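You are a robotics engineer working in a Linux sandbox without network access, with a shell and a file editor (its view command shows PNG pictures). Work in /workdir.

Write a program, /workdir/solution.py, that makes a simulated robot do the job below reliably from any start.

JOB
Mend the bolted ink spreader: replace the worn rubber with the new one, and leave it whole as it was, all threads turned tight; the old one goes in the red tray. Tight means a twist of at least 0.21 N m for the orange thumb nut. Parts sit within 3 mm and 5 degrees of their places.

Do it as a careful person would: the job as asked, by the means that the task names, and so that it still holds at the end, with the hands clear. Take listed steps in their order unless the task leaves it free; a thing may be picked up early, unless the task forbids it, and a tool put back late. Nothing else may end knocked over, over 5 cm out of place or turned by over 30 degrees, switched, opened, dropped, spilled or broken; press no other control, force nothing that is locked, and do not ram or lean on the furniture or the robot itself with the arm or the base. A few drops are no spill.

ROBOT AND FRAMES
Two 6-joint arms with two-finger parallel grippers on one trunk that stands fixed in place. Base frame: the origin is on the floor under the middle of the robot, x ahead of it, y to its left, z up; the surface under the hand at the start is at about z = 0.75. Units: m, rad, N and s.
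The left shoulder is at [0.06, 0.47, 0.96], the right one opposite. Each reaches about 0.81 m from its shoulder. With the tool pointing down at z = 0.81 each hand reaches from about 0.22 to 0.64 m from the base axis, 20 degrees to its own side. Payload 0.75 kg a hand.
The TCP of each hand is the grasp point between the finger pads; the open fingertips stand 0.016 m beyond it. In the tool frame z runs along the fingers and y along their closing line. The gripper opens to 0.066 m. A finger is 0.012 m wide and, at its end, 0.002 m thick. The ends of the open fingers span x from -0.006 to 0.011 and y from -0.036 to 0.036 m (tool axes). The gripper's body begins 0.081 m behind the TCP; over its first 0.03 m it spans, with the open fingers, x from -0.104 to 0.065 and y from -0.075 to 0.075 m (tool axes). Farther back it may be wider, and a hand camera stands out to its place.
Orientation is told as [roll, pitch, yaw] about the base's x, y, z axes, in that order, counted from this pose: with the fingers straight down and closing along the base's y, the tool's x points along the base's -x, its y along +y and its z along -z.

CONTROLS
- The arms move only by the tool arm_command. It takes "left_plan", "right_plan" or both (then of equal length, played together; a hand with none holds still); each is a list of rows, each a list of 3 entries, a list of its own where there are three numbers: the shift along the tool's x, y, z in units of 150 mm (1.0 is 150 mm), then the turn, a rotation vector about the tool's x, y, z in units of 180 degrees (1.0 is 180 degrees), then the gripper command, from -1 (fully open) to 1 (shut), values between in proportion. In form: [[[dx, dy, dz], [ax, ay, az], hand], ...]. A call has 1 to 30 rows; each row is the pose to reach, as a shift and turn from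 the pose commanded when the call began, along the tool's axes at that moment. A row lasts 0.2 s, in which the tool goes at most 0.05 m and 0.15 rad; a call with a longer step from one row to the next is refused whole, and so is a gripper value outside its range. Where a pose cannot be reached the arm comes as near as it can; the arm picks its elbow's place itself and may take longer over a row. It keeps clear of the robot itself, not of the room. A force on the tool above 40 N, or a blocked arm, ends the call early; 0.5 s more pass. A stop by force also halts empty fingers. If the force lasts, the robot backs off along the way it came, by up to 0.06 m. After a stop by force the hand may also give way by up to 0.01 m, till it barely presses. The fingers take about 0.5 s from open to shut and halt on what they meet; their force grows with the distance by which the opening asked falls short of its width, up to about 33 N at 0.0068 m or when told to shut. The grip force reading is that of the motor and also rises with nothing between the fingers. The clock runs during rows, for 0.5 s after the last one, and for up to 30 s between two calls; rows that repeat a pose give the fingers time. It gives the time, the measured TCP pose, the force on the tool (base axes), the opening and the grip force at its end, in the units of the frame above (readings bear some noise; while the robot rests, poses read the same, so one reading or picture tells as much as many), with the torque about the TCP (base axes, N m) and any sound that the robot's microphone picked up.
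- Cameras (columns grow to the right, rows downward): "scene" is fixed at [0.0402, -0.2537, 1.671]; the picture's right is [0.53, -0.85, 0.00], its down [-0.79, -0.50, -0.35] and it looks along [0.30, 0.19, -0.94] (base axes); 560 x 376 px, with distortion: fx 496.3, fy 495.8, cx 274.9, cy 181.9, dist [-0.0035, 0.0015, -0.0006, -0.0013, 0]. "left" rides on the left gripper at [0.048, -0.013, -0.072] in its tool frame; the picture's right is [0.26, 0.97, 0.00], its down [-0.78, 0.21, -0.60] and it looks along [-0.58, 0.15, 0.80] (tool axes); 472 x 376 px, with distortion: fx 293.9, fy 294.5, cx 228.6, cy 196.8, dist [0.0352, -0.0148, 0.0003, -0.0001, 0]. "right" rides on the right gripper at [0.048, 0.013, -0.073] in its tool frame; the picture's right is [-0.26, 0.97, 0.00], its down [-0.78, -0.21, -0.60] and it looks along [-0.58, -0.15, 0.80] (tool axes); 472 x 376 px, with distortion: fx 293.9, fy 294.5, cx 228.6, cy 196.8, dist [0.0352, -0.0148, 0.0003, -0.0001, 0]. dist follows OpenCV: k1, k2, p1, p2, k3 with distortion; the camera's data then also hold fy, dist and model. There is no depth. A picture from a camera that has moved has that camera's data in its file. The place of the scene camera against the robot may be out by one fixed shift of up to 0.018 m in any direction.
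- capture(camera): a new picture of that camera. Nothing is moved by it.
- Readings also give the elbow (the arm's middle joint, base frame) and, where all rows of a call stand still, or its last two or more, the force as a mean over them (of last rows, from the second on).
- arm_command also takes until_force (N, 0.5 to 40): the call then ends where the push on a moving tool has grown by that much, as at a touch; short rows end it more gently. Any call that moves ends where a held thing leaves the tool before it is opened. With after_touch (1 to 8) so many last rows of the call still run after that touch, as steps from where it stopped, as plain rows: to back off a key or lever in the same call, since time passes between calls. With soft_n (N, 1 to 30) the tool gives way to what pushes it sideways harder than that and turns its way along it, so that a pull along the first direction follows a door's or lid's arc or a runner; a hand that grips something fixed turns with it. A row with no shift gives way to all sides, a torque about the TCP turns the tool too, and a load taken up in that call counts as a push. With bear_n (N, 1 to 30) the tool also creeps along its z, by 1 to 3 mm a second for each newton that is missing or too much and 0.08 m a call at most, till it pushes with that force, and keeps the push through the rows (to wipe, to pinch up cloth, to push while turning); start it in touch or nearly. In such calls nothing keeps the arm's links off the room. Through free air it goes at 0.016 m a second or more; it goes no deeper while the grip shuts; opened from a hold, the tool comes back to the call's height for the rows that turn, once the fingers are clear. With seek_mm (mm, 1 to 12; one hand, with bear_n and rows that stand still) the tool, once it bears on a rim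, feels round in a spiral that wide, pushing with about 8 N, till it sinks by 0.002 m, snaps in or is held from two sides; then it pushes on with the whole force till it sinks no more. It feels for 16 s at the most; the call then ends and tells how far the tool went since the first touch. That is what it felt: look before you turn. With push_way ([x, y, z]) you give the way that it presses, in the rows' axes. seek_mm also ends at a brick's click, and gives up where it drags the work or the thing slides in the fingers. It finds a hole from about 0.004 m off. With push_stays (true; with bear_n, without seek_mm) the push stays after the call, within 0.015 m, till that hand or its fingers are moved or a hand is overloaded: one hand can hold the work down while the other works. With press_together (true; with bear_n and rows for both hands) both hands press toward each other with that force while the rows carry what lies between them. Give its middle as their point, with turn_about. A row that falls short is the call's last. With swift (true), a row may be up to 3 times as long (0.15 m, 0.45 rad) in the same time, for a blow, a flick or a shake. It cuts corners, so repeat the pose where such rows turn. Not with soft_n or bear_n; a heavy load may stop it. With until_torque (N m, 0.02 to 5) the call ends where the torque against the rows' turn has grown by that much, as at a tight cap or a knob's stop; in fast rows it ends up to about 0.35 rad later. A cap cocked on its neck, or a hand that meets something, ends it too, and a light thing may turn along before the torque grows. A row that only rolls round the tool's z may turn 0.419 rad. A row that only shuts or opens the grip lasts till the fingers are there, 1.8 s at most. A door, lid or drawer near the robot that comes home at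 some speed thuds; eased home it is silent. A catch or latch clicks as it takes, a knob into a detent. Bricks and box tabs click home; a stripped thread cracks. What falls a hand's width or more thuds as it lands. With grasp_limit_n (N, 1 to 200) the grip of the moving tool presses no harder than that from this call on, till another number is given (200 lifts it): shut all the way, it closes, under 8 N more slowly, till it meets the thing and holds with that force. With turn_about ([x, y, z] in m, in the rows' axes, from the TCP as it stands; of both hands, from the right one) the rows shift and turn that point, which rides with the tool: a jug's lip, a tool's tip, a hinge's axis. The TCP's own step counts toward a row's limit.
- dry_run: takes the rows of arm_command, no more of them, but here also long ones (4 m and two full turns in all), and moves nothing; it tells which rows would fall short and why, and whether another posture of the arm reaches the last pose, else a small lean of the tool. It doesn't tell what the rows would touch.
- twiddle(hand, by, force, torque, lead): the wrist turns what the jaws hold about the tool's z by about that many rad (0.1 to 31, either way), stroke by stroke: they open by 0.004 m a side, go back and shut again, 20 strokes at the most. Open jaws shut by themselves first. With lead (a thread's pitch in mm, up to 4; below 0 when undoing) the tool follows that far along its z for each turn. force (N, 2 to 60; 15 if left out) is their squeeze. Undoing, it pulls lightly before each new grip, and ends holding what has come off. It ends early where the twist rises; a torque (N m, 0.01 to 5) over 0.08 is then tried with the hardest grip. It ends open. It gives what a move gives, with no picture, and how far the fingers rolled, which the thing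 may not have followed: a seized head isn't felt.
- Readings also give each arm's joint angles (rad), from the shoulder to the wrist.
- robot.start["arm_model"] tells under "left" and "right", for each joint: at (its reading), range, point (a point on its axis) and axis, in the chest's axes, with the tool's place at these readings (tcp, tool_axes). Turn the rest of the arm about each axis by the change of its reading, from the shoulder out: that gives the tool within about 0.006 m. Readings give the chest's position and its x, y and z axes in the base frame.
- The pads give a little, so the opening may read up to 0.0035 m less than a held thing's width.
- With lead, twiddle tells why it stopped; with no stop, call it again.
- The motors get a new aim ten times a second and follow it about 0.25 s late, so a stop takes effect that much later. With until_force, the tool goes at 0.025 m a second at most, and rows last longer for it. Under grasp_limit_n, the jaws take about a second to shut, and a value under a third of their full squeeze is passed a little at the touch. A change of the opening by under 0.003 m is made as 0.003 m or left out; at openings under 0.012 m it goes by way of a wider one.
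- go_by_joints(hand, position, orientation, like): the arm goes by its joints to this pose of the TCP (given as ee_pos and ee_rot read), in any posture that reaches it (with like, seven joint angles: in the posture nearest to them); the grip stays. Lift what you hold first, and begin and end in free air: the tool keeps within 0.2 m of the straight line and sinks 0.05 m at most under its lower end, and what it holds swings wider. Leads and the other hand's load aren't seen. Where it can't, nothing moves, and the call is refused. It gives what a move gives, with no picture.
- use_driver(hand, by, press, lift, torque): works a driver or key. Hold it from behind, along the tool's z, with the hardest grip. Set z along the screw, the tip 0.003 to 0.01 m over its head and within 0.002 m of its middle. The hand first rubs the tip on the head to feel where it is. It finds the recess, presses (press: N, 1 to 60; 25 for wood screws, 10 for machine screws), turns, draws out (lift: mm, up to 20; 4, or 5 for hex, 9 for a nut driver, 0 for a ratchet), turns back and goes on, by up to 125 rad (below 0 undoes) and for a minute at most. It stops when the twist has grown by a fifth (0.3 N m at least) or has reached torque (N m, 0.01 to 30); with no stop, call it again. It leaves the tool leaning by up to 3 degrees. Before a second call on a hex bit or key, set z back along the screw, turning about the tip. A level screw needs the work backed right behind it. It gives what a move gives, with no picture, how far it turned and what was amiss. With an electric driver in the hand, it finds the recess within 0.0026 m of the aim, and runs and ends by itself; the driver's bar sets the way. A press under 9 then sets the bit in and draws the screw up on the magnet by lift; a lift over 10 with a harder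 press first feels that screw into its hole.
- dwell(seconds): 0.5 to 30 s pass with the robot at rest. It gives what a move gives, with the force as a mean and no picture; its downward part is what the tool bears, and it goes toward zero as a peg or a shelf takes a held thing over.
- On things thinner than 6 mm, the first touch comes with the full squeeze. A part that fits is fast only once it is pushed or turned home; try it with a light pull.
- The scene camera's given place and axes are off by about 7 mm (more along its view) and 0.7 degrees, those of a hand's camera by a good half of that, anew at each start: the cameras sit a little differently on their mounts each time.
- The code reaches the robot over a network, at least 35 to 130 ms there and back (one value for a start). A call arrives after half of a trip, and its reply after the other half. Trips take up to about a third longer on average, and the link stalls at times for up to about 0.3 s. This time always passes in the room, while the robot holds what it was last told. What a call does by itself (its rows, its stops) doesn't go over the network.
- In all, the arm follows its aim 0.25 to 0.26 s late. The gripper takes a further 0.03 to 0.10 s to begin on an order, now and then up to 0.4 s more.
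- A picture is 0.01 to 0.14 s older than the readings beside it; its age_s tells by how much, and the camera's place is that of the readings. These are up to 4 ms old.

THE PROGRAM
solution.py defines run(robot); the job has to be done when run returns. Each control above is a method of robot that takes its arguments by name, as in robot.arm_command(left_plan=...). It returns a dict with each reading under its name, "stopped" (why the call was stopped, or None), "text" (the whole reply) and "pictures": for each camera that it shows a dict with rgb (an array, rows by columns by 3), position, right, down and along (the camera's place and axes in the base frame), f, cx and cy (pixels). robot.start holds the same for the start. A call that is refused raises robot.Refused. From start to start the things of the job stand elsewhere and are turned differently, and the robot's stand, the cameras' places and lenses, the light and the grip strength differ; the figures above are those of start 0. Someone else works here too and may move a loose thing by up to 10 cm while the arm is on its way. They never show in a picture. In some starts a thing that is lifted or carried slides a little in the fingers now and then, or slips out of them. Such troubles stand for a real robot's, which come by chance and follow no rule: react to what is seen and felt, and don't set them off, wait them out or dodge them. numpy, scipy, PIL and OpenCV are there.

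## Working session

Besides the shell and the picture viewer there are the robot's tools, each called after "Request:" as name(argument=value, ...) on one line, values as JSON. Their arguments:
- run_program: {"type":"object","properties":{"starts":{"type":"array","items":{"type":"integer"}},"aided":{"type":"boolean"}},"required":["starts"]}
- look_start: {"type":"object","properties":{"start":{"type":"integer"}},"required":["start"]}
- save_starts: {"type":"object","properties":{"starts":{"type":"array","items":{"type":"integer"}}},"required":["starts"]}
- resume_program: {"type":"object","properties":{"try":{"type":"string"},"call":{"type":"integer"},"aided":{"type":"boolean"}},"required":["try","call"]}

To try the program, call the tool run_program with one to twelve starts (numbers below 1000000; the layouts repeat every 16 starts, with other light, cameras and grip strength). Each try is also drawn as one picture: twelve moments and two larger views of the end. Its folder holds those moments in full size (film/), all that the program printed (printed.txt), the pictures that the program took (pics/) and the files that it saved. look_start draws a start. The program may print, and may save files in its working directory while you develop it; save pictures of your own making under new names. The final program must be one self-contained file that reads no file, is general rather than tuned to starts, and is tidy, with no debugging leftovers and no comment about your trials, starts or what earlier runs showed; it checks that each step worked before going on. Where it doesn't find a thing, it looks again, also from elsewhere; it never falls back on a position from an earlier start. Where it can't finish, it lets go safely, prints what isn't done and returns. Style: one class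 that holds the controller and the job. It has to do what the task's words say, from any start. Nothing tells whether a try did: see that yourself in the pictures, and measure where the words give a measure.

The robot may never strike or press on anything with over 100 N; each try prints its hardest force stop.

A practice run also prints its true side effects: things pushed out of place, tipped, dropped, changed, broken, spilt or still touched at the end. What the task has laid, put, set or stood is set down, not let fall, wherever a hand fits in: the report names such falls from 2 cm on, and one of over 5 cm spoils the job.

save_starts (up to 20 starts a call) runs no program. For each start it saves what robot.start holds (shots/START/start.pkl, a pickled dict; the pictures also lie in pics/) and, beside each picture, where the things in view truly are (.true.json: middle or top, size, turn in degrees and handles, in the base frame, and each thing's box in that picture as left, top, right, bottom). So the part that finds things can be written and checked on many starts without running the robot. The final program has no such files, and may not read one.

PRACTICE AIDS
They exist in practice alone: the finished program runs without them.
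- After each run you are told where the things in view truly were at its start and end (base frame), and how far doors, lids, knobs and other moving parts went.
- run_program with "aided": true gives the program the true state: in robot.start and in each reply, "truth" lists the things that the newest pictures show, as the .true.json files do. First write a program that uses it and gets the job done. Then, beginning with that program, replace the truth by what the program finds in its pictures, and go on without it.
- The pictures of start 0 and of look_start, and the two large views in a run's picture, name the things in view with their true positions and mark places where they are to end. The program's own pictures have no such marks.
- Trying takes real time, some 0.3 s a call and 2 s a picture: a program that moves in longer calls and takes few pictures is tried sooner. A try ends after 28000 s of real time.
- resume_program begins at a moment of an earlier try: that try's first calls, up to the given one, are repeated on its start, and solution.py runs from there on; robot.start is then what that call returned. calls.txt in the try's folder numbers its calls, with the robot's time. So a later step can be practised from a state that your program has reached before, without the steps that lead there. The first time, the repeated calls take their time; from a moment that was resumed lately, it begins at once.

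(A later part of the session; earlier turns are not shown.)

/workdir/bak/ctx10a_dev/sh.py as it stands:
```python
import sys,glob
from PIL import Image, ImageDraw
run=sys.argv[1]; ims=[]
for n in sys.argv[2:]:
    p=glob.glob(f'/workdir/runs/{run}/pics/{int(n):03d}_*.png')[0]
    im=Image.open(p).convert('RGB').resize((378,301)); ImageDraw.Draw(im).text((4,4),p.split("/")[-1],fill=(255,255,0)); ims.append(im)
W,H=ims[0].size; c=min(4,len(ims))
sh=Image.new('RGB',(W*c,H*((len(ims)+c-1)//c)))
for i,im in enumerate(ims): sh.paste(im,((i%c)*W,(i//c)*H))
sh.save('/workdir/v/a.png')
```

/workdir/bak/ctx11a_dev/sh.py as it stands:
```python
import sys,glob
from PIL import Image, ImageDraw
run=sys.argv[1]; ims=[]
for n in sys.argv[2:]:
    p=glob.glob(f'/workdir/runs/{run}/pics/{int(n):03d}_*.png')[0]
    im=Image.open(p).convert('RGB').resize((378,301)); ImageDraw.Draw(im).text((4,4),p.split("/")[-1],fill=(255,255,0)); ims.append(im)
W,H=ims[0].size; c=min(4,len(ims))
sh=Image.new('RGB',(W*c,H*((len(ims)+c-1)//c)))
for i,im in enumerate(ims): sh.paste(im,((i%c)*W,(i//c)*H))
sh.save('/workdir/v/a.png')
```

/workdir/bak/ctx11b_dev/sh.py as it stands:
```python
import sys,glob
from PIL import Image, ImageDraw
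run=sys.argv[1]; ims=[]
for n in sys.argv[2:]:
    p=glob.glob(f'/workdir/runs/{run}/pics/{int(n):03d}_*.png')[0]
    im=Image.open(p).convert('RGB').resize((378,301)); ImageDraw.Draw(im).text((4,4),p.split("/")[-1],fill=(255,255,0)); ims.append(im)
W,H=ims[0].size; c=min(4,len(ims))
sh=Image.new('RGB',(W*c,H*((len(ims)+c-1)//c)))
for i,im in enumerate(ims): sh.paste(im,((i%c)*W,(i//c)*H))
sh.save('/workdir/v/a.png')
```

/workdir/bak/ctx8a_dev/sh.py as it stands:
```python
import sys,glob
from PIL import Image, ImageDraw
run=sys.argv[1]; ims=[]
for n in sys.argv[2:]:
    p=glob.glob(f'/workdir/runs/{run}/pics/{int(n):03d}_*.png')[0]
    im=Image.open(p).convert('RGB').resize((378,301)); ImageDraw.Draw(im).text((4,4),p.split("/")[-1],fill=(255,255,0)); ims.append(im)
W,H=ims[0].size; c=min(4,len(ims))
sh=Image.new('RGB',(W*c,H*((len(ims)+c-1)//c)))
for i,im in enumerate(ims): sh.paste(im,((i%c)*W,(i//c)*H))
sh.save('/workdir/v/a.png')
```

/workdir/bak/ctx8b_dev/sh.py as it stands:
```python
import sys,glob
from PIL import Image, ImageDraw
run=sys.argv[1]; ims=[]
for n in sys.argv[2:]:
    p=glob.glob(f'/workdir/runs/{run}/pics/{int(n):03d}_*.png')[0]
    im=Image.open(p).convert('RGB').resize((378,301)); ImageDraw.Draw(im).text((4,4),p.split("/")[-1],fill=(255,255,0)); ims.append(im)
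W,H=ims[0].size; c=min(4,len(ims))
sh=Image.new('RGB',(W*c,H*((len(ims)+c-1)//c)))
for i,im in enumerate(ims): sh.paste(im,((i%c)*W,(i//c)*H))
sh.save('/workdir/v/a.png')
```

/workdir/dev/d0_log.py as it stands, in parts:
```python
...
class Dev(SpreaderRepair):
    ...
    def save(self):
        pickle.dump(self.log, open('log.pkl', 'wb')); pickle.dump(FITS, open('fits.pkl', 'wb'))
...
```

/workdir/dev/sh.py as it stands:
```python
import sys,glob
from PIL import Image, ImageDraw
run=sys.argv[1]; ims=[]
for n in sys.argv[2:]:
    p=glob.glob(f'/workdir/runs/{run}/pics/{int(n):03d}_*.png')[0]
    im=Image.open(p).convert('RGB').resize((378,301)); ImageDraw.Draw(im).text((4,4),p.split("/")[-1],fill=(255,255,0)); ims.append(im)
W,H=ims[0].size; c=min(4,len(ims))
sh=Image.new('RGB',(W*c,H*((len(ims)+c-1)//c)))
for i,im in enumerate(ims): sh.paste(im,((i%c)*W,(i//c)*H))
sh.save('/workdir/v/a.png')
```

View /workdir/v/s212.png

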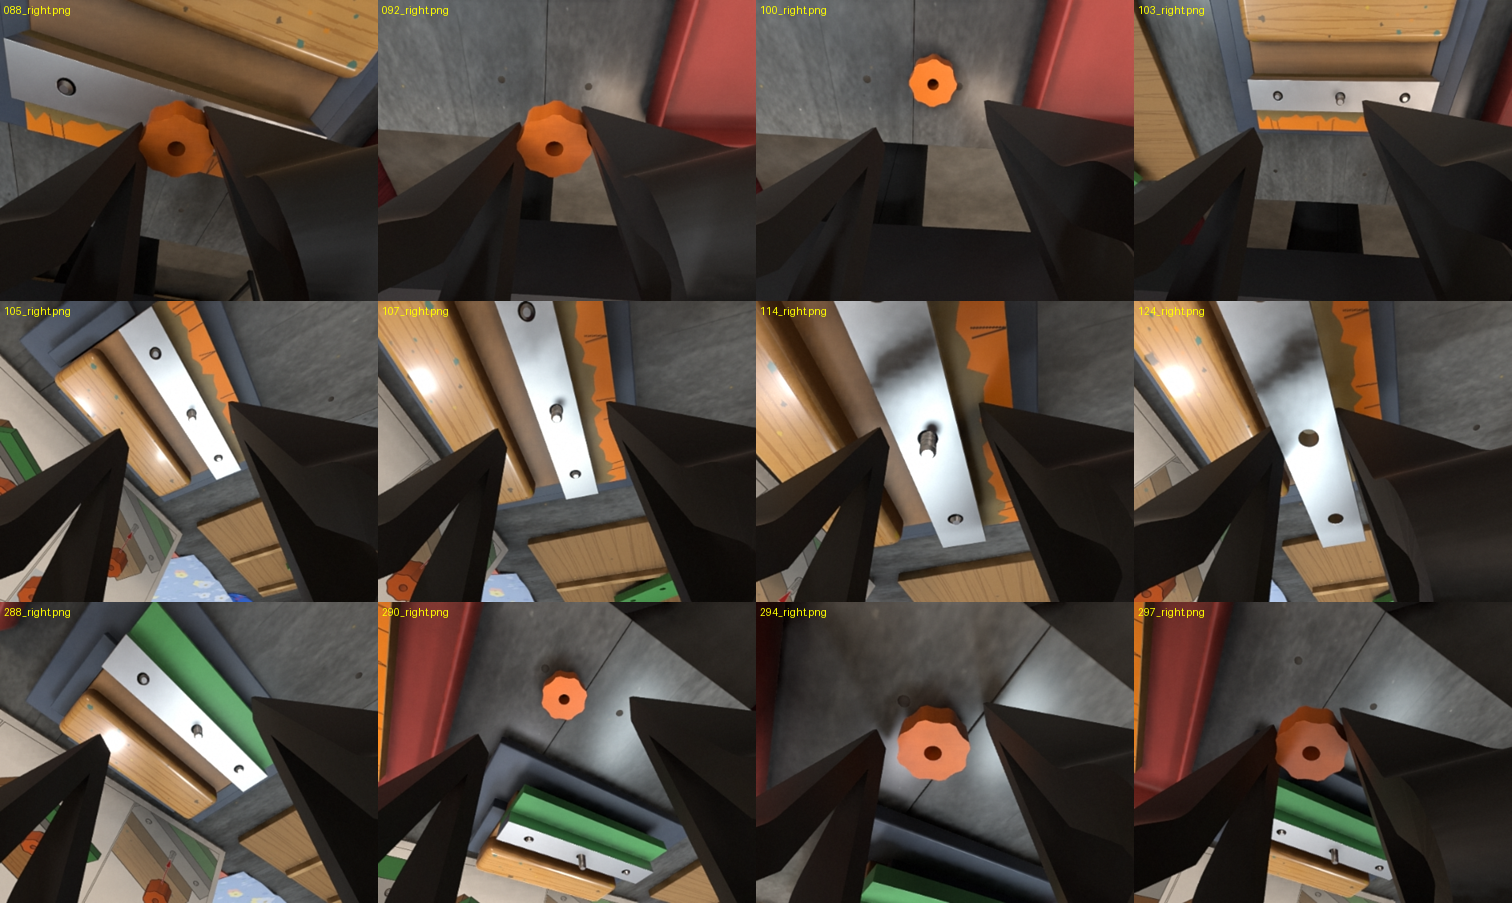

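View /workdir/v/s217.png

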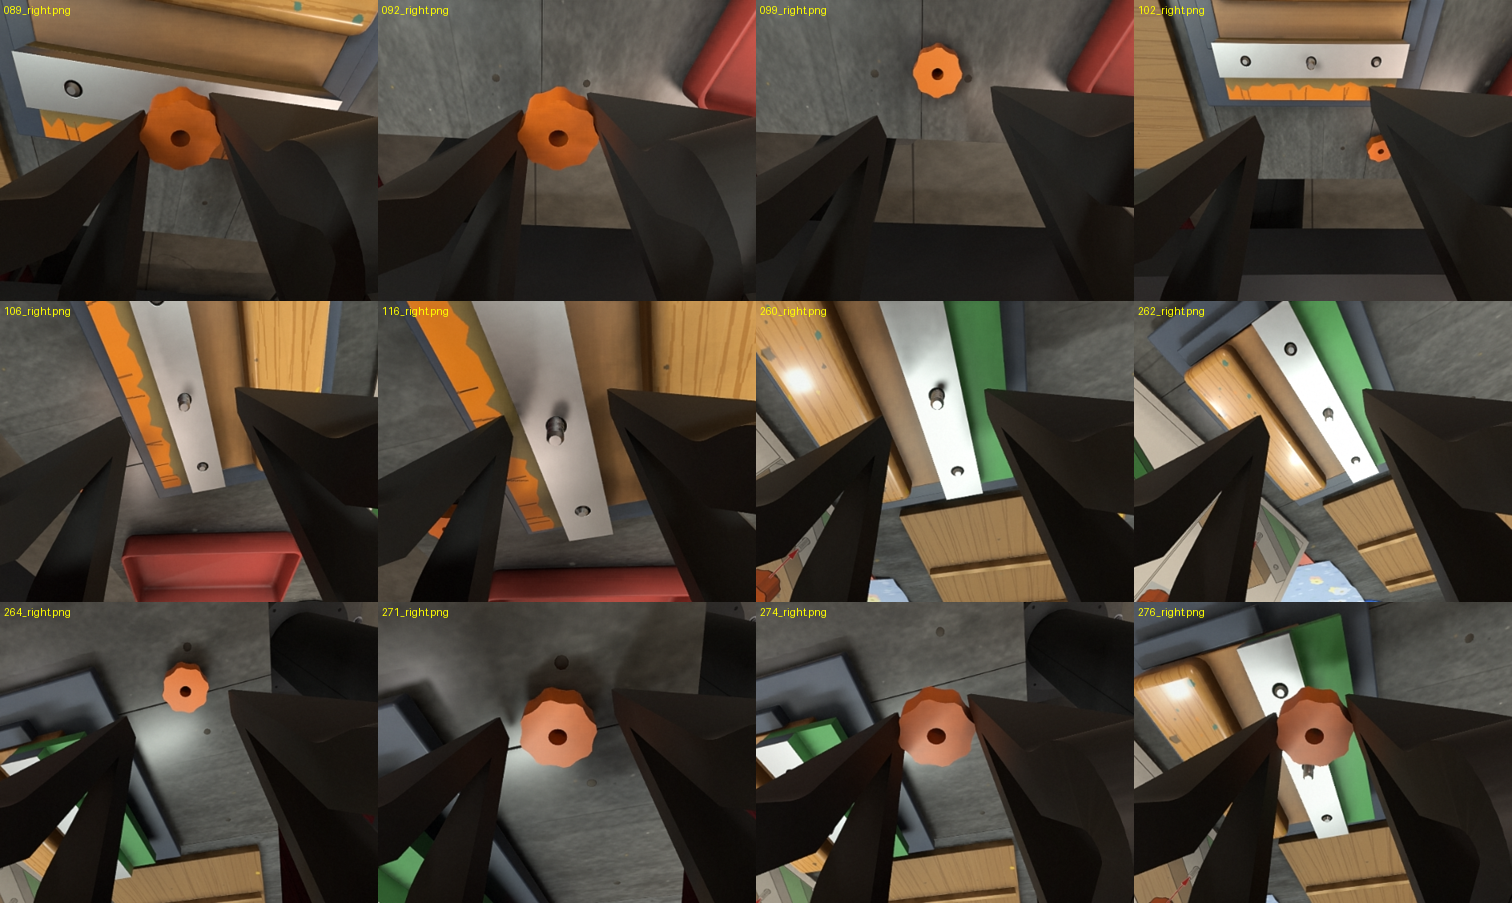

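```bash
cd /workdir; python3 dev/sh.py 047_start212 133 135 144 147 150 157 161 163; cp v/a.png v/s212.png; python3 dev/sh.py 047_start217 127 129 136 138 141 143 147 230;  python3 - <<'E'
from PIL import Image
a,b=Image.open('/workdir/v/s212.png'),Image.open('/workdir/v/a.png')
c=Image.new('RGB',(a.width,a.height+b.height)); c.paste(a,(0,0)); c.paste(b,(0,a.height)); c.save('/workdir/v/a.png')
E
```

```text
(no output)
```

View /workdir/v/a.png

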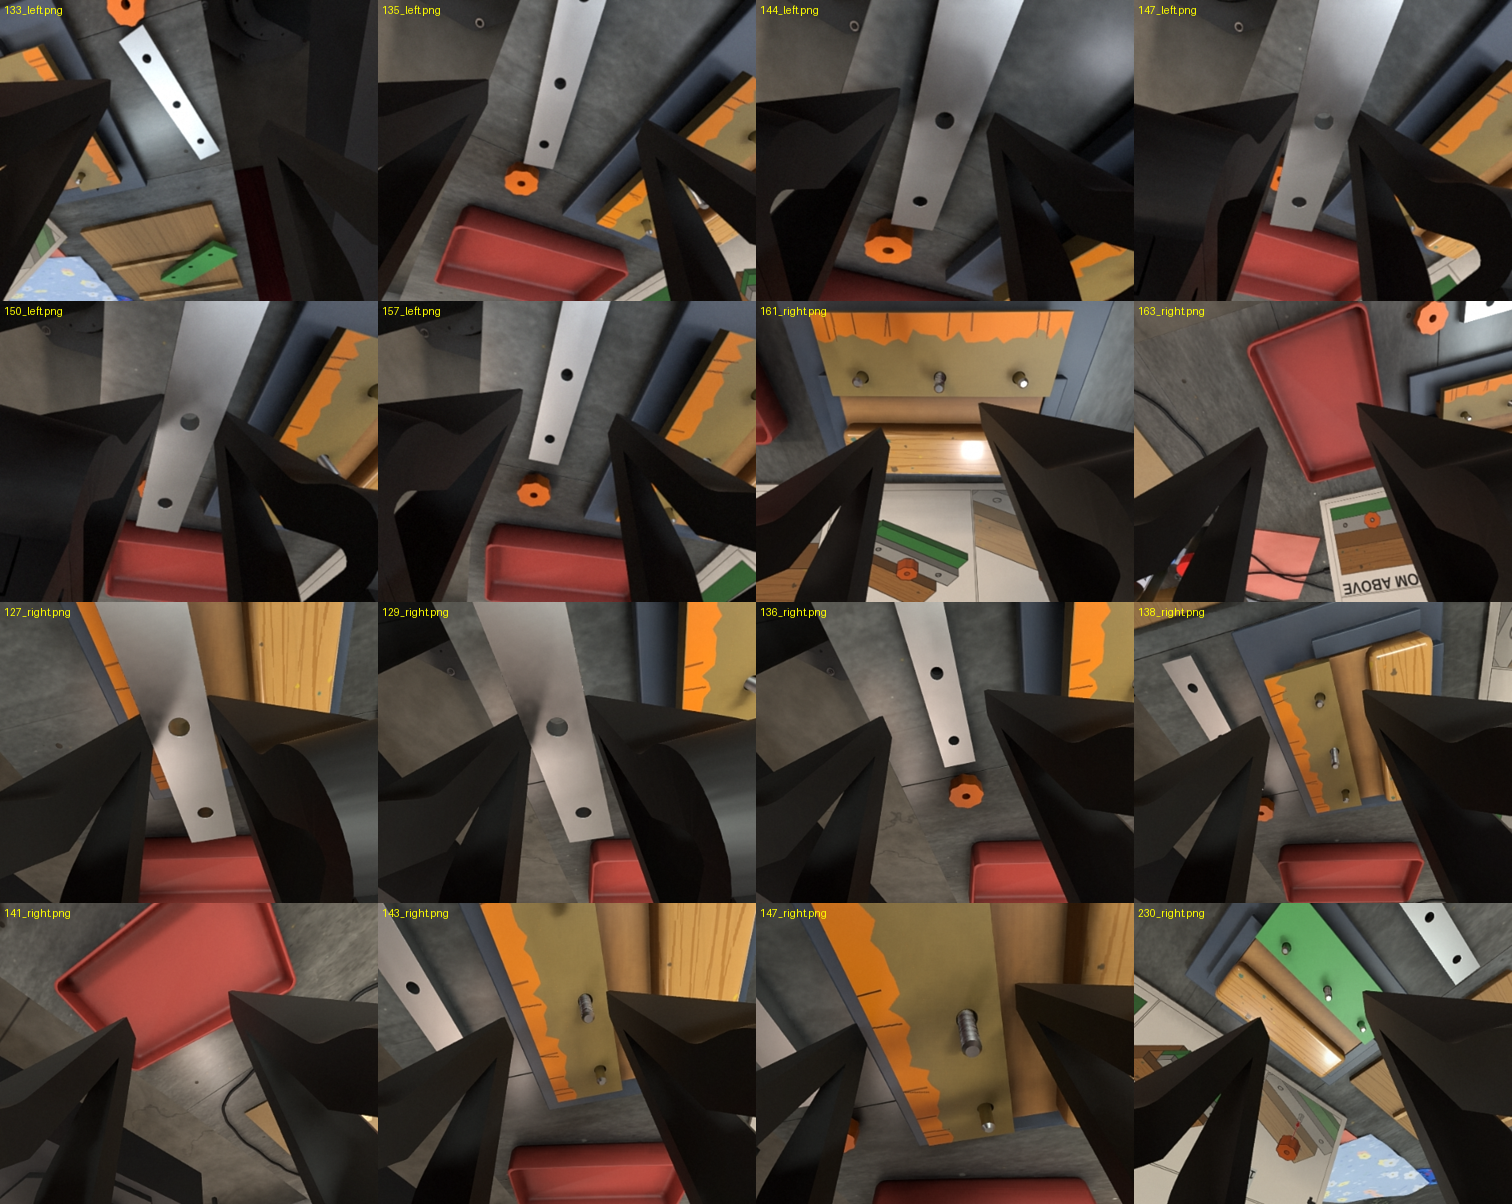

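Request:
run_program(starts=[218,219,220,221,222,223,224,225,226,227,228,229], aided=false)

```text
start 218: the program ran to its end; ended at 606 s after 345 calls; force stops 0; side effects: none; picture: runs/048_start218/film.png
truly, at the start (base frame, m): new rubber middle [0.483, 0.18, 0.771], turned 169.0 degrees; clamp bar middle [0.455, -0.16, 0.789], turned -90.0 degrees; orange thumb nut middle [0.455, -0.16, 0.802], turned -90.0 degrees; worn rubber middle [0.444, -0.16, 0.779], turned -90.0 degrees; red tray top [0.435, -0.389, 0.754], turned -89.0 degrees; red tray middle [0.435, -0.389, 0.764], turned -89.0 degrees; spares board middle [0.457, 0.102, 0.758], turned -91.0 degrees; spreader handle middle [0.486, -0.16, 0.783], turned -90.0 degrees; spreader jig middle [0.475, -0.16, 0.762], turned -90.0 degrees; spreader leaflet middle [0.685, -0.19, 0.883], turned -90.0 degrees; rubber band middle [0.508, -0.581, 0.751], turned -90.0 degrees; cord offcut middle [0.561, -0.582, 0.752]; jar lid middle [0.614, -0.626, 0.813], turned -90.0 degrees; rubber band middle [0.539, -0.65, 0.755], turned -90.0 degrees; rubber band middle [0.538, -0.649, 0.751], turned -90.0 degrees; rubber band middle [0.532, -0.651, 0.752], turned -90.0 degrees
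truly, at the end (base frame, m): new rubber middle [0.444, -0.159, 0.779], turned -91.0 degrees; clamp bar middle [0.456, -0.159, 0.789], turned -91.0 degrees; orange thumb nut middle [0.455, -0.159, 0.802], turned -151.0 degrees; worn rubber middle [0.435, -0.388, 0.758], turned 2.0 degrees; red tray top [0.435, -0.389, 0.754], turned -89.0 degrees; red tray middle [0.435, -0.389, 0.764], turned -89.0 degrees; rubber band middle [0.508, -0.581, 0.751], turned -90.0 degrees; cord offcut middle [0.561, -0.582, 0.752]; rubber band middle [0.53, -0.655, 0.754], turned -90.0 degrees; rubber band middle [0.532, -0.651, 0.752], turned -90.0 degrees; rubber band middle [0.539, -0.65, 0.755], turned -90.0 degrees; rubber band middle [0.538, -0.649, 0.751], turned -90.0 degrees; jar lid middle [0.614, -0.626, 0.813], turned -90.0 degrees; masking tape wad middle [0.482, -0.715, 0.758], turned -115.0 degrees; cardboard sheet middle [0.425, -0.74, 0.752], turned -90.0 degrees; spreader handle middle [0.486, -0.16, 0.783], turned -91.0 degrees
The spreader is mended and the worn rubber lies in the red tray.

start 219: the program ran to its end; ended at 653 s after 395 calls; force stops 0; side effects: none; picture: runs/048_start219/film.png
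truly, at the start (base frame, m): new rubber middle [0.5, 0.145, 0.77], turned 110.0 degrees; clamp bar middle [0.455, -0.06, 0.789], turned -90.0 degrees; orange thumb nut middle [0.455, -0.06, 0.802], turned -90.0 degrees; worn rubber middle [0.444, -0.06, 0.779], turned -90.0 degrees; red tray top [0.461, -0.309, 0.754], turned -92.0 degrees; spares board middle [0.44, 0.198, 0.758], turned -99.0 degrees; spreader handle middle [0.486, -0.06, 0.783], turned -90.0 degrees; spreader jig middle [0.475, -0.06, 0.762], turned -90.0 degrees; red tray middle [0.461, -0.309, 0.764], turned -92.0 degrees; spreader leaflet middle [0.685, -0.09, 0.883], turned -90.0 degrees; rubber band middle [0.508, -0.481, 0.751], turned -90.0 degrees; foam offcut middle [0.685, 0.194, 0.752], its own corners [[0.608, 0.275, 0.752], [0.595, 0.132, 0.752], [0.759, 0.137, 0.752], [0.776, 0.234, 0.752]], 100% lying open; cloth scrap middle [0.576, 0.358, 0.751], its own corners [[0.549, 0.404, 0.751], [0.554, 0.341, 0.751], [0.593, 0.314, 0.751], [0.613, 0.374, 0.751]], 100% lying open; flowered cloth middle [0.693, 0.261, 0.753], its own corners [[0.585, 0.375, 0.753], [0.575, 0.172, 0.751], [0.789, 0.23, 0.756], [0.765, 0.322, 0.752]], 100% lying open
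truly, at the end (base frame, m): new rubber middle [0.445, -0.059, 0.779], turned -91.0 degrees; clamp bar middle [0.456, -0.059, 0.789], turned -91.0 degrees; orange thumb nut middle [0.455, -0.06, 0.802], turned -151.0 degrees; worn rubber middle [0.461, -0.307, 0.758], turned -2.0 degrees; red tray top [0.462, -0.308, 0.754], turned -92.0 degrees; red tray middle [0.462, -0.308, 0.764], turned -92.0 degrees; rubber band middle [0.508, -0.481, 0.751], turned -90.0 degrees; cardboard sheet middle [0.425, -0.64, 0.752], turned -90.0 degrees; masking tape wad middle [0.482, -0.615, 0.758], turned -115.0 degrees; rubber band middle [0.53, -0.555, 0.754], turned -90.0 degrees; rubber band middle [0.532, -0.551, 0.752], turned -90.0 degrees; rubber band middle [0.539, -0.55, 0.755], turned -90.0 degrees; rubber band middle [0.538, -0.549, 0.751], turned -90.0 degrees; spares board middle [0.44, 0.198, 0.758], turned -99.0 degrees; cord offcut middle [0.561, -0.482, 0.752]; cardboard disc middle [0.533, -0.61, 0.751], turned -90.0 degrees
The spreader is mended and the worn rubber lies in the red tray.

start 220: the program ran to its end; ended at 608 s after 336 calls; force stops 0; side effects: none; picture: runs/048_start220/film.png
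truly, at the start (base frame, m): new rubber middle [0.334, 0.3, 0.769], turned -63.0 degrees; clamp bar middle [0.355, -0.06, 0.789], turned -90.0 degrees; orange thumb nut middle [0.355, -0.06, 0.802], turned -90.0 degrees; worn rubber middle [0.344, -0.06, 0.779], turned -90.0 degrees; red tray middle [0.315, -0.275, 0.764], turned -88.0 degrees; spares board middle [0.356, 0.199, 0.758], turned -94.0 degrees; spreader handle middle [0.386, -0.06, 0.783], turned -90.0 degrees; spreader jig middle [0.375, -0.06, 0.762], turned -90.0 degrees; spreader leaflet middle [0.585, -0.09, 0.883], turned -90.0 degrees; foam offcut middle [0.585, 0.194, 0.752], its own corners [[0.508, 0.275, 0.752], [0.495, 0.132, 0.752], [0.659, 0.137, 0.752], [0.676, 0.234, 0.752]], 100% lying open; rubber band middle [0.408, -0.481, 0.751], turned -90.0 degrees; flowered cloth middle [0.593, 0.262, 0.753], its own corners [[0.485, 0.375, 0.753], [0.475, 0.172, 0.751], [0.689, 0.23, 0.756], [0.665, 0.322, 0.752]], 100% lying open; cord offcut middle [0.461, -0.482, 0.752]; cloth scrap middle [0.476, 0.358, 0.751], its own corners [[0.449, 0.404, 0.751], [0.454, 0.341, 0.751], [0.493, 0.314, 0.751], [0.513, 0.374, 0.751]], 100% lying open; jar lid middle [0.514, -0.526, 0.813], turned -90.0 degrees; pigment jar middle [0.514, -0.526, 0.784], turned -90.0 degrees
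truly, at the end (base frame, m): new rubber middle [0.345, -0.06, 0.779], turned -91.0 degrees; clamp bar middle [0.355, -0.059, 0.789], turned -90.0 degrees; orange thumb nut middle [0.355, -0.059, 0.802], turned -146.0 degrees; worn rubber middle [0.313, -0.274, 0.758], turned -178.0 degrees; red tray top [0.315, -0.275, 0.754], turned -88.0 degrees; rubber band middle [0.408, -0.481, 0.751], turned -90.0 degrees; red tray middle [0.315, -0.275, 0.764], turned -88.0 degrees; jar lid middle [0.514, -0.526, 0.813], turned -90.0 degrees; cord offcut middle [0.461, -0.482, 0.752]; rubber band middle [0.43, -0.555, 0.754], turned -90.0 degrees; rubber band middle [0.432, -0.551, 0.752], turned -90.0 degrees; rubber band middle [0.439, -0.55, 0.755], turned -90.0 degrees; rubber band middle [0.438, -0.549, 0.751], turned -90.0 degrees; masking tape wad middle [0.382, -0.615, 0.758], turned -115.0 degrees; cloth scrap middle [0.476, 0.358, 0.751], its own corners [[0.449, 0.404, 0.751], [0.454, 0.341, 0.751], [0.493, 0.314, 0.751], [0.513, 0.374, 0.751]], 100% lying open; pigment jar middle [0.514, -0.526, 0.784], turned -90.0 degrees
The spreader is mended and the worn rubber lies in the red tray.

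start 221: the program ran to its end; ended at 597 s after 353 calls; force stops 0; side effects: none; picture: runs/048_start221/film.png
truly, at the start (base frame, m): new rubber middle [0.388, 0.134, 0.763], turned -21.0 degrees; clamp bar middle [0.405, -0.16, 0.789], turned -90.0 degrees; orange thumb nut middle [0.405, -0.16, 0.802], turned -90.0 degrees; worn rubber middle [0.394, -0.16, 0.779], turned -90.0 degrees; red tray top [0.372, -0.39, 0.754], turned -87.0 degrees; spares board middle [0.39, 0.103, 0.758], turned -94.0 degrees; red tray middle [0.372, -0.39, 0.764], turned -87.0 degrees; spreader handle middle [0.436, -0.16, 0.783], turned -90.0 degrees; spreader jig middle [0.425, -0.16, 0.762], turned -90.0 degrees; spreader leaflet middle [0.618, -0.211, 0.883], turned -90.0 degrees; cloth scrap middle [0.526, 0.258, 0.751], its own corners [[0.499, 0.304, 0.751], [0.504, 0.241, 0.751], [0.543, 0.214, 0.751], [0.563, 0.274, 0.751]], 100% lying open; foam offcut middle [0.635, 0.094, 0.752], its own corners [[0.558, 0.175, 0.752], [0.545, 0.032, 0.752], [0.709, 0.037, 0.752], [0.726, 0.134, 0.752]], 100% lying open; flowered cloth middle [0.643, 0.161, 0.753], its own corners [[0.535, 0.275, 0.753], [0.525, 0.072, 0.751], [0.739, 0.13, 0.756], [0.715, 0.222, 0.752]], 100% lying open; rubber band middle [0.458, -0.581, 0.751], turned -90.0 degrees; cord offcut middle [0.511, -0.582, 0.752]; jar lid middle [0.564, -0.626, 0.813], turned -90.0 degrees
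truly, at the end (base frame, m): new rubber middle [0.395, -0.159, 0.779], turned -90.0 degrees; clamp bar middle [0.406, -0.159, 0.789], turned -90.0 degrees; orange thumb nut middle [0.406, -0.159, 0.802], turned -153.0 degrees; worn rubber middle [0.372, -0.389, 0.758], turned 3.0 degrees; red tray top [0.373, -0.39, 0.754], turned -87.0 degrees; red tray middle [0.373, -0.39, 0.764], turned -87.0 degrees; rubber band middle [0.458, -0.581, 0.751], turned -90.0 degrees; cord offcut middle [0.511, -0.582, 0.752]; jar lid middle [0.564, -0.626, 0.813], turned -90.0 degrees; rubber band middle [0.48, -0.655, 0.754], turned -90.0 degrees; rubber band middle [0.482, -0.651, 0.752], turned -90.0 degrees; rubber band middle [0.489, -0.65, 0.755], turned -90.0 degrees; rubber band middle [0.488, -0.649, 0.751], turned -90.0 degrees; spreader handle middle [0.437, -0.159, 0.783], turned -90.0 degrees; spreader jig middle [0.425, -0.16, 0.762], turned -90.0 degrees; cloth scrap middle [0.526, 0.258, 0.751], its own corners [[0.499, 0.304, 0.751], [0.504, 0.241, 0.751], [0.543, 0.214, 0.751], [0.563, 0.274, 0.751]], 100% lying open
The spreader is mended and the worn rubber lies in the red tray.

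start 222: the program ran to its end; ended at 622 s after 354 calls; force stops 0; side effects: none; picture: runs/048_start222/film.png
truly, at the start (base frame, m): new rubber middle [0.294, 0.218, 0.765], turned -118.0 degrees; clamp bar middle [0.355, -0.16, 0.789], turned -90.0 degrees; orange thumb nut middle [0.355, -0.16, 0.802], turned -90.0 degrees; worn rubber middle [0.344, -0.16, 0.779], turned -90.0 degrees; red tray top [0.337, -0.359, 0.754], turned -92.0 degrees; red tray middle [0.337, -0.359, 0.764], turned -92.0 degrees; spares board middle [0.349, 0.087, 0.758], turned -93.0 degrees; spreader handle middle [0.386, -0.16, 0.783], turned -90.0 degrees; spreader jig middle [0.375, -0.16, 0.762], turned -90.0 degrees; spreader leaflet middle [0.57, -0.189, 0.883], turned -89.0 degrees; rubber band middle [0.408, -0.581, 0.751], turned -90.0 degrees; cord offcut middle [0.461, -0.582, 0.752]; foam offcut middle [0.585, 0.094, 0.752], its own corners [[0.508, 0.175, 0.752], [0.495, 0.032, 0.752], [0.659, 0.037, 0.752], [0.676, 0.134, 0.752]], 100% lying open; cloth scrap middle [0.476, 0.258, 0.751], its own corners [[0.449, 0.304, 0.751], [0.454, 0.241, 0.751], [0.493, 0.214, 0.751], [0.513, 0.274, 0.751]], 100% lying open; flowered cloth middle [0.593, 0.162, 0.753], its own corners [[0.485, 0.275, 0.753], [0.475, 0.072, 0.751], [0.689, 0.13, 0.756], [0.665, 0.222, 0.752]], 100% lying open; jar lid middle [0.514, -0.626, 0.813], turned -90.0 degrees
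truly, at the end (base frame, m): new rubber middle [0.344, -0.16, 0.779], turned -91.0 degrees; clamp bar middle [0.356, -0.159, 0.789], turned -91.0 degrees; orange thumb nut middle [0.355, -0.159, 0.802], turned -155.0 degrees; worn rubber middle [0.337, -0.358, 0.758], turned -2.0 degrees; red tray top [0.337, -0.359, 0.754], turned -92.0 degrees; red tray middle [0.337, -0.359, 0.764], turned -92.0 degrees; rubber band middle [0.408, -0.581, 0.751], turned -90.0 degrees; cord offcut middle [0.461, -0.582, 0.752]; jar lid middle [0.514, -0.626, 0.813], turned -90.0 degrees; rubber band middle [0.43, -0.655, 0.754], turned -90.0 degrees; rubber band middle [0.439, -0.65, 0.755], turned -90.0 degrees; rubber band middle [0.432, -0.651, 0.752], turned -90.0 degrees; rubber band middle [0.438, -0.649, 0.751], turned -90.0 degrees; cloth scrap middle [0.476, 0.258, 0.751], its own corners [[0.449, 0.304, 0.751], [0.454, 0.241, 0.751], [0.493, 0.214, 0.751], [0.513, 0.274, 0.751]], 100% lying open; pigment jar middle [0.514, -0.626, 0.784], turned -90.0 degrees; masking tape wad middle [0.382, -0.715, 0.758], turned -115.0 degrees
The spreader is mended and the worn rubber lies in the red tray.

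start 223: the program ran to its end; ended at 700 s after 395 calls; force stops 0; side effects: none; picture: runs/048_start223/film.png
truly, at the start (base frame, m): new rubber middle [0.391, 0.273, 0.771], turned -111.0 degrees; clamp bar middle [0.405, -0.01, 0.789], turned -90.0 degrees; orange thumb nut middle [0.405, -0.01, 0.802], turned -90.0 degrees; worn rubber middle [0.394, -0.01, 0.779], turned -90.0 degrees; red tray top [0.389, -0.212, 0.754], turned -89.0 degrees; red tray middle [0.389, -0.212, 0.764], turned -89.0 degrees; spreader handle middle [0.436, -0.01, 0.783], turned -90.0 degrees; spreader jig middle [0.425, -0.01, 0.762], turned -90.0 degrees; spares board middle [0.41, 0.25, 0.758], turned -92.0 degrees; spreader leaflet middle [0.635, -0.04, 0.883], turned -90.0 degrees; foam offcut middle [0.635, 0.244, 0.752], its own corners [[0.558, 0.325, 0.752], [0.545, 0.182, 0.752], [0.709, 0.187, 0.752], [0.726, 0.284, 0.752]], 100% lying open; rubber band middle [0.458, -0.431, 0.751], turned -90.0 degrees; flowered cloth middle [0.643, 0.311, 0.753], its own corners [[0.535, 0.425, 0.753], [0.525, 0.222, 0.751], [0.739, 0.28, 0.756], [0.715, 0.372, 0.752]], 100% lying open; cloth scrap middle [0.526, 0.408, 0.751], its own corners [[0.499, 0.454, 0.751], [0.504, 0.391, 0.751], [0.543, 0.364, 0.751], [0.563, 0.424, 0.751]], 100% lying open; cord offcut middle [0.511, -0.432, 0.752]
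truly, at the end (base frame, m): new rubber middle [0.394, -0.01, 0.779], turned -91.0 degrees; clamp bar middle [0.405, -0.009, 0.789], turned -90.0 degrees; orange thumb nut middle [0.405, -0.01, 0.802], turned -118.0 degrees; worn rubber middle [0.388, -0.212, 0.758], turned -180.0 degrees; red tray top [0.389, -0.212, 0.754], turned -89.0 degrees; rubber band middle [0.458, -0.431, 0.751], turned -90.0 degrees; cardboard sheet middle [0.375, -0.59, 0.752], turned -90.0 degrees; masking tape wad middle [0.432, -0.565, 0.758], turned -115.0 degrees; rubber band middle [0.488, -0.499, 0.751], turned -90.0 degrees; cord offcut middle [0.511, -0.432, 0.752]; spares board middle [0.41, 0.25, 0.758], turned -92.0 degrees; jar lid middle [0.564, -0.476, 0.813], turned -90.0 degrees; cloth scrap middle [0.526, 0.408, 0.751], its own corners [[0.499, 0.454, 0.751], [0.504, 0.391, 0.751], [0.543, 0.364, 0.751], [0.563, 0.424, 0.751]], 100% lying open; cardboard disc middle [0.483, -0.56, 0.751], turned -90.0 degrees; red tray middle [0.389, -0.212, 0.764], turned -89.0 degrees; cardboard disc middle [0.522, -0.535, 0.751], turned -90.0 degrees
The spreader is mended and the worn rubber lies in the red tray.

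start 224: the program ran to its end; ended at 590 s after 338 calls; force stops 0; side effects: none; picture: runs/048_start224/film.png
truly, at the start (base frame, m): new rubber middle [0.386, 0.071, 0.768], turned 19.0 degrees; clamp bar middle [0.405, -0.11, 0.789], turned -90.0 degrees; orange thumb nut middle [0.405, -0.11, 0.802], turned -90.0 degrees; worn rubber middle [0.394, -0.11, 0.779], turned -90.0 degrees; red tray top [0.395, -0.35, 0.754], turned -100.0 degrees; spares board middle [0.387, 0.143, 0.758], turned -95.0 degrees; spreader handle middle [0.436, -0.11, 0.783], turned -90.0 degrees; red tray middle [0.395, -0.35, 0.764], turned -100.0 degrees; spreader jig middle [0.425, -0.11, 0.762], turned -90.0 degrees; spreader leaflet middle [0.612, -0.134, 0.883], turned -90.0 degrees; rubber band middle [0.458, -0.531, 0.751], turned -90.0 degrees; foam offcut middle [0.635, 0.144, 0.752], its own corners [[0.558, 0.225, 0.752], [0.545, 0.082, 0.752], [0.709, 0.087, 0.752], [0.726, 0.184, 0.752]], 100% lying open; cord offcut middle [0.511, -0.532, 0.752]; flowered cloth middle [0.643, 0.211, 0.753], its own corners [[0.535, 0.325, 0.753], [0.525, 0.122, 0.751], [0.739, 0.18, 0.756], [0.715, 0.272, 0.752]], 100% lying open; cloth scrap middle [0.526, 0.308, 0.751], its own corners [[0.499, 0.354, 0.751], [0.504, 0.291, 0.751], [0.543, 0.264, 0.751], [0.563, 0.324, 0.751]], 100% lying open; pigment jar middle [0.564, -0.576, 0.784], turned -90.0 degrees
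truly, at the end (base frame, m): new rubber middle [0.395, -0.11, 0.779], turned -91.0 degrees; clamp bar middle [0.406, -0.109, 0.789], turned -91.0 degrees; orange thumb nut middle [0.405, -0.109, 0.802], turned -147.0 degrees; worn rubber middle [0.394, -0.35, 0.758], turned -10.0 degrees; red tray top [0.395, -0.35, 0.754], turned -100.0 degrees; red tray middle [0.395, -0.35, 0.764], turned -100.0 degrees; rubber band middle [0.458, -0.531, 0.751], turned -90.0 degrees; cord offcut middle [0.511, -0.532, 0.752]; rubber band middle [0.48, -0.605, 0.754], turned -90.0 degrees; rubber band middle [0.482, -0.601, 0.752], turned -90.0 degrees; rubber band middle [0.489, -0.6, 0.755], turned -90.0 degrees; jar lid middle [0.564, -0.576, 0.813], turned -90.0 degrees; rubber band middle [0.488, -0.599, 0.751], turned -90.0 degrees; masking tape wad middle [0.432, -0.665, 0.758], turned -115.0 degrees; cloth scrap middle [0.526, 0.308, 0.751], its own corners [[0.499, 0.354, 0.751], [0.504, 0.291, 0.751], [0.543, 0.264, 0.751], [0.563, 0.324, 0.751]], 100% lying open; cardboard sheet middle [0.375, -0.69, 0.752], turned -90.0 degrees
The spreader is mended and the worn rubber lies in the red tray.

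start 225: the program ran to its end; ended at 652 s after 392 calls; force stops 0; side effects: none; picture: runs/048_start225/film.png
truly, at the start (base frame, m): new rubber middle [0.403, 0.328, 0.768], turned -170.0 degrees; clamp bar middle [0.405, 0.04, 0.789], turned -90.0 degrees; orange thumb nut middle [0.405, 0.04, 0.802], turned -90.0 degrees; worn rubber middle [0.394, 0.04, 0.779], turned -90.0 degrees; red tray top [0.385, -0.17, 0.754], turned -94.0 degrees; spares board middle [0.379, 0.325, 0.758], turned -90.0 degrees; red tray middle [0.385, -0.17, 0.764], turned -94.0 degrees; spreader handle middle [0.436, 0.04, 0.783], turned -90.0 degrees; spreader jig middle [0.425, 0.04, 0.762], turned -90.0 degrees; cloth scrap middle [0.526, 0.458, 0.751], its own corners [[0.499, 0.504, 0.751], [0.504, 0.441, 0.751], [0.543, 0.414, 0.751], [0.563, 0.474, 0.751]], 100% lying open; flowered cloth middle [0.643, 0.361, 0.753], its own corners [[0.535, 0.475, 0.753], [0.525, 0.272, 0.751], [0.739, 0.33, 0.756], [0.715, 0.422, 0.752]], 100% lying open; foam offcut middle [0.635, 0.294, 0.752], its own corners [[0.558, 0.375, 0.752], [0.545, 0.232, 0.752], [0.709, 0.237, 0.752], [0.726, 0.334, 0.752]], 100% lying open; spreader leaflet middle [0.617, 0.011, 0.883], turned -91.0 degrees; rubber band middle [0.458, -0.381, 0.751], turned -90.0 degrees
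truly, at the end (base frame, m): new rubber middle [0.395, 0.04, 0.779], turned -91.0 degrees; clamp bar middle [0.406, 0.039, 0.789], turned -91.0 degrees; orange thumb nut middle [0.405, 0.04, 0.802], turned 153.0 degrees; worn rubber middle [0.384, -0.168, 0.758], turned -4.0 degrees; red tray top [0.385, -0.17, 0.754], turned -94.0 degrees; spares board middle [0.379, 0.324, 0.758], turned -90.0 degrees; cardboard sheet middle [0.375, -0.54, 0.752], turned -90.0 degrees; masking tape wad middle [0.432, -0.515, 0.758], turned -115.0 degrees; rubber band middle [0.458, -0.381, 0.751], turned -90.0 degrees; bottle cap middle [0.554, -0.553, 0.89], turned -162.0 degrees; rubber band middle [0.48, -0.455, 0.754], turned -90.0 degrees; rubber band middle [0.482, -0.451, 0.752], turned -90.0 degrees; rubber band middle [0.489, -0.45, 0.755], turned -90.0 degrees; rubber band middle [0.488, -0.449, 0.751], turned -90.0 degrees; cardboard disc middle [0.483, -0.51, 0.751], turned -90.0 degrees; jar lid middle [0.564, -0.426, 0.813], turned -90.0 degrees
Mishap: the clamp bar does not get down to its place on the spreader
The spreader is mended and the worn rubber lies in the red tray.

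start 226: the program ran to its end; ended at 692 s after 404 calls; force stops 0; side effects: none; picture: runs/048_start226/film.png
truly, at the start (base frame, m): new rubber middle [0.263, 0.303, 0.77], turned 101.0 degrees; clamp bar middle [0.355, -0.01, 0.789], turned -90.0 degrees; orange thumb nut middle [0.355, -0.01, 0.802], turned -90.0 degrees; worn rubber middle [0.344, -0.01, 0.779], turned -90.0 degrees; red tray top [0.352, -0.236, 0.754], turned -86.0 degrees; spreader handle middle [0.386, -0.01, 0.783], turned -90.0 degrees; spares board middle [0.346, 0.233, 0.758], turned -91.0 degrees; spreader jig middle [0.375, -0.01, 0.762], turned -90.0 degrees; spreader leaflet middle [0.566, -0.042, 0.883], turned -91.0 degrees; red tray middle [0.352, -0.236, 0.764], turned -86.0 degrees; foam offcut middle [0.585, 0.244, 0.752], its own corners [[0.508, 0.325, 0.752], [0.495, 0.182, 0.752], [0.659, 0.187, 0.752], [0.676, 0.284, 0.752]], 100% lying open; flowered cloth middle [0.593, 0.312, 0.753], its own corners [[0.485, 0.425, 0.753], [0.475, 0.222, 0.751], [0.689, 0.28, 0.756], [0.665, 0.372, 0.752]], 100% lying open; cloth scrap middle [0.476, 0.408, 0.751], its own corners [[0.449, 0.454, 0.751], [0.454, 0.391, 0.751], [0.493, 0.364, 0.751], [0.513, 0.424, 0.751]], 100% lying open
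truly, at the end (base frame, m): new rubber middle [0.345, -0.01, 0.779], turned -90.0 degrees; clamp bar middle [0.356, -0.01, 0.789], turned -90.0 degrees; orange thumb nut middle [0.355, -0.01, 0.802], turned 166.0 degrees; worn rubber middle [0.354, -0.235, 0.758], turned -175.0 degrees; red tray top [0.353, -0.235, 0.754], turned -86.0 degrees; rubber band middle [0.409, -0.431, 0.751], turned -90.0 degrees; jar lid middle [0.514, -0.476, 0.813], turned -90.0 degrees; rubber band middle [0.43, -0.505, 0.754], turned -90.0 degrees; masking tape wad middle [0.382, -0.565, 0.758], turned -115.0 degrees; rubber band middle [0.432, -0.501, 0.752], turned -90.0 degrees; rubber band middle [0.439, -0.5, 0.755], turned -90.0 degrees; rubber band middle [0.438, -0.499, 0.751], turned -90.0 degrees; cardboard sheet middle [0.325, -0.59, 0.752], turned -90.0 degrees; cord offcut middle [0.461, -0.432, 0.752]; cardboard disc middle [0.433, -0.56, 0.751], turned -90.0 degrees; pigment jar middle [0.514, -0.476, 0.784], turned -90.0 degrees
Mishap: the thumb nut has moved
Mishap: the thumb nut does not get down to its place on the spreader
Mishap: the thumb nut does not get down to its place on the spreader
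The spreader is mended and the worn rubber lies in the red tray.

start 227: the program ran to its end; ended at 695 s after 420 calls; force stops 0; side effects: none; picture: runs/048_start227/film.png
truly, at the start (base frame, m): new rubber middle [0.293, 0.338, 0.769], turned -47.0 degrees; clamp bar middle [0.355, 0.04, 0.789], turned -90.0 degrees; orange thumb nut middle [0.355, 0.04, 0.802], turned -90.0 degrees; worn rubber middle [0.344, 0.04, 0.779], turned -90.0 degrees; red tray top [0.35, -0.154, 0.754], turned -82.0 degrees; red tray middle [0.35, -0.154, 0.764], turned -82.0 degrees; spreader handle middle [0.386, 0.04, 0.783], turned -90.0 degrees; spreader jig middle [0.375, 0.04, 0.762], turned -90.0 degrees; spares board middle [0.366, 0.281, 0.758], turned -91.0 degrees; spreader leaflet middle [0.585, 0.01, 0.883], turned -90.0 degrees; foam offcut middle [0.585, 0.294, 0.752], its own corners [[0.508, 0.375, 0.752], [0.495, 0.232, 0.752], [0.659, 0.237, 0.752], [0.676, 0.334, 0.752]], 100% lying open; flowered cloth middle [0.593, 0.362, 0.753], its own corners [[0.485, 0.475, 0.753], [0.475, 0.272, 0.751], [0.689, 0.33, 0.756], [0.665, 0.422, 0.752]], 100% lying open; rubber band middle [0.409, -0.381, 0.751], turned -90.0 degrees; cord offcut middle [0.461, -0.382, 0.752]; cloth scrap middle [0.476, 0.458, 0.751], its own corners [[0.449, 0.504, 0.751], [0.454, 0.441, 0.751], [0.493, 0.414, 0.751], [0.513, 0.474, 0.751]], 100% lying open; jar lid middle [0.514, -0.426, 0.813], turned -90.0 degrees
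truly, at the end (base frame, m): new rubber middle [0.345, 0.039, 0.779], turned -91.0 degrees; clamp bar middle [0.356, 0.039, 0.789], turned -91.0 degrees; orange thumb nut middle [0.355, 0.04, 0.802], turned -153.0 degrees; worn rubber middle [0.352, -0.152, 0.758], turned -172.0 degrees; red tray top [0.351, -0.153, 0.754], turned -82.0 degrees; bottle cap middle [0.504, -0.553, 0.89], turned -162.0 degrees; masking tape wad middle [0.382, -0.515, 0.758], turned -115.0 degrees; cardboard sheet middle [0.325, -0.54, 0.752], turned -90.0 degrees; rubber band middle [0.409, -0.381, 0.751], turned -90.0 degrees; rubber band middle [0.43, -0.455, 0.754], turned -90.0 degrees; rubber band middle [0.432, -0.451, 0.752], turned -90.0 degrees; rubber band middle [0.439, -0.45, 0.755], turned -90.0 degrees; rubber band middle [0.438, -0.449, 0.751], turned -90.0 degrees; jar lid middle [0.514, -0.426, 0.813], turned -90.0 degrees; cardboard disc middle [0.433, -0.51, 0.751], turned -90.0 degrees; spares board middle [0.366, 0.282, 0.758], turned -91.0 degrees
Mishap: the clamp bar does not get down to its place on the spreader
Mishap: the clamp bar does not get down to its place on the spreader
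Mishap: the clamp bar does not get down to its place on the spreader
Mishap: the clamp bar does not get down to its place on the spreader
The spreader is mended and the worn rubber lies in the red tray.

start 228: the program ran to its end; ended at 651 s after 362 calls; force stops 0; side effects: none; picture: runs/048_start228/film.png
truly, at the start (base frame, m): new rubber middle [0.337, 0.268, 0.769], turned -141.0 degrees; clamp bar middle [0.405, -0.01, 0.789], turned -90.0 degrees; orange thumb nut middle [0.405, -0.01, 0.802], turned -90.0 degrees; worn rubber middle [0.394, -0.01, 0.779], turned -90.0 degrees; red tray top [0.369, -0.204, 0.754], turned -87.0 degrees; spares board middle [0.38, 0.27, 0.758], turned -87.0 degrees; red tray middle [0.369, -0.204, 0.764], turned -87.0 degrees; spreader handle middle [0.436, -0.01, 0.783], turned -90.0 degrees; spreader jig middle [0.425, -0.01, 0.762], turned -90.0 degrees; spreader leaflet middle [0.615, -0.044, 0.883], turned -88.0 degrees; foam offcut middle [0.635, 0.244, 0.752], its own corners [[0.558, 0.325, 0.752], [0.545, 0.182, 0.752], [0.709, 0.187, 0.752], [0.726, 0.284, 0.752]], 100% lying open; flowered cloth middle [0.643, 0.311, 0.753], its own corners [[0.535, 0.425, 0.753], [0.525, 0.222, 0.751], [0.739, 0.28, 0.756], [0.715, 0.372, 0.752]], 100% lying open; cloth scrap middle [0.526, 0.408, 0.751], its own corners [[0.499, 0.454, 0.751], [0.504, 0.391, 0.751], [0.543, 0.364, 0.751], [0.563, 0.424, 0.751]], 100% lying open; rubber band middle [0.458, -0.431, 0.751], turned -90.0 degrees
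truly, at the end (base frame, m): new rubber middle [0.395, -0.01, 0.779], turned -91.0 degrees; clamp bar middle [0.406, -0.01, 0.789], turned -91.0 degrees; orange thumb nut middle [0.405, -0.009, 0.802], turned -113.0 degrees; worn rubber middle [0.369, -0.204, 0.758], turned -177.0 degrees; cardboard sheet middle [0.375, -0.59, 0.752], turned -90.0 degrees; rubber band middle [0.458, -0.431, 0.751], turned -90.0 degrees; masking tape wad middle [0.432, -0.565, 0.758], turned -115.0 degrees; spares board middle [0.38, 0.27, 0.758], turned -87.0 degrees; rubber band middle [0.488, -0.499, 0.751], turned -90.0 degrees; cord offcut middle [0.511, -0.432, 0.752]; bottle cap middle [0.554, -0.603, 0.89], turned -162.0 degrees; cardboard disc middle [0.483, -0.56, 0.751], turned -90.0 degrees; cloth scrap middle [0.526, 0.408, 0.751], its own corners [[0.499, 0.454, 0.751], [0.504, 0.391, 0.751], [0.543, 0.364, 0.751], [0.563, 0.424, 0.751]], 100% lying open; jar lid middle [0.564, -0.476, 0.813], turned -90.0 degrees; red tray middle [0.37, -0.203, 0.764], turned -87.0 degrees; pigment jar middle [0.564, -0.476, 0.784], turned -90.0 degrees
The spreader is mended and the worn rubber lies in the red tray.

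start 229: the program ran to its end; ended at 646 s after 374 calls; force stops 0; side effects: none; picture: runs/048_start229/film.png
truly, at the start (base frame, m): new rubber middle [0.456, 0.138, 0.768], turned 10.0 degrees; clamp bar middle [0.405, -0.11, 0.789], turned -90.0 degrees; orange thumb nut middle [0.405, -0.11, 0.802], turned -90.0 degrees; worn rubber middle [0.394, -0.11, 0.779], turned -90.0 degrees; red tray top [0.401, -0.307, 0.754], turned -98.0 degrees; red tray middle [0.401, -0.307, 0.764], turned -98.0 degrees; spares board middle [0.391, 0.188, 0.758], turned -87.0 degrees; spreader handle middle [0.436, -0.11, 0.783], turned -90.0 degrees; spreader jig middle [0.425, -0.11, 0.762], turned -90.0 degrees; spreader leaflet middle [0.635, -0.14, 0.883], turned -90.0 degrees
truly, at the end (base frame, m): new rubber middle [0.395, -0.109, 0.779], turned -91.0 degrees; clamp bar middle [0.405, -0.109, 0.789], turned -90.0 degrees; orange thumb nut middle [0.405, -0.109, 0.802], turned -147.0 degrees; worn rubber middle [0.402, -0.307, 0.758], turned -8.0 degrees; red tray top [0.401, -0.307, 0.754], turned -98.0 degrees; red tray middle [0.401, -0.307, 0.764], turned -98.0 degrees; rubber band middle [0.458, -0.531, 0.751], turned -90.0 degrees; cord offcut middle [0.511, -0.532, 0.752]; rubber band middle [0.48, -0.605, 0.754], turned -90.0 degrees; spares board middle [0.391, 0.188, 0.758], turned -87.0 degrees; rubber band middle [0.482, -0.601, 0.752], turned -90.0 degrees; rubber band middle [0.489, -0.6, 0.755], turned -90.0 degrees; cloth scrap middle [0.526, 0.308, 0.751], its own corners [[0.499, 0.354, 0.751], [0.504, 0.291, 0.751], [0.543, 0.264, 0.751], [0.563, 0.324, 0.751]], 100% lying open; rubber band middle [0.488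, -0.599, 0.751], turned -90.0 degrees; jar lid middle [0.564, -0.576, 0.813], turned -90.0 degrees; masking tape wad middle [0.432, -0.665, 0.758], turned -115.0 degrees
The spreader is mended and the worn rubber lies in the red tray.
```

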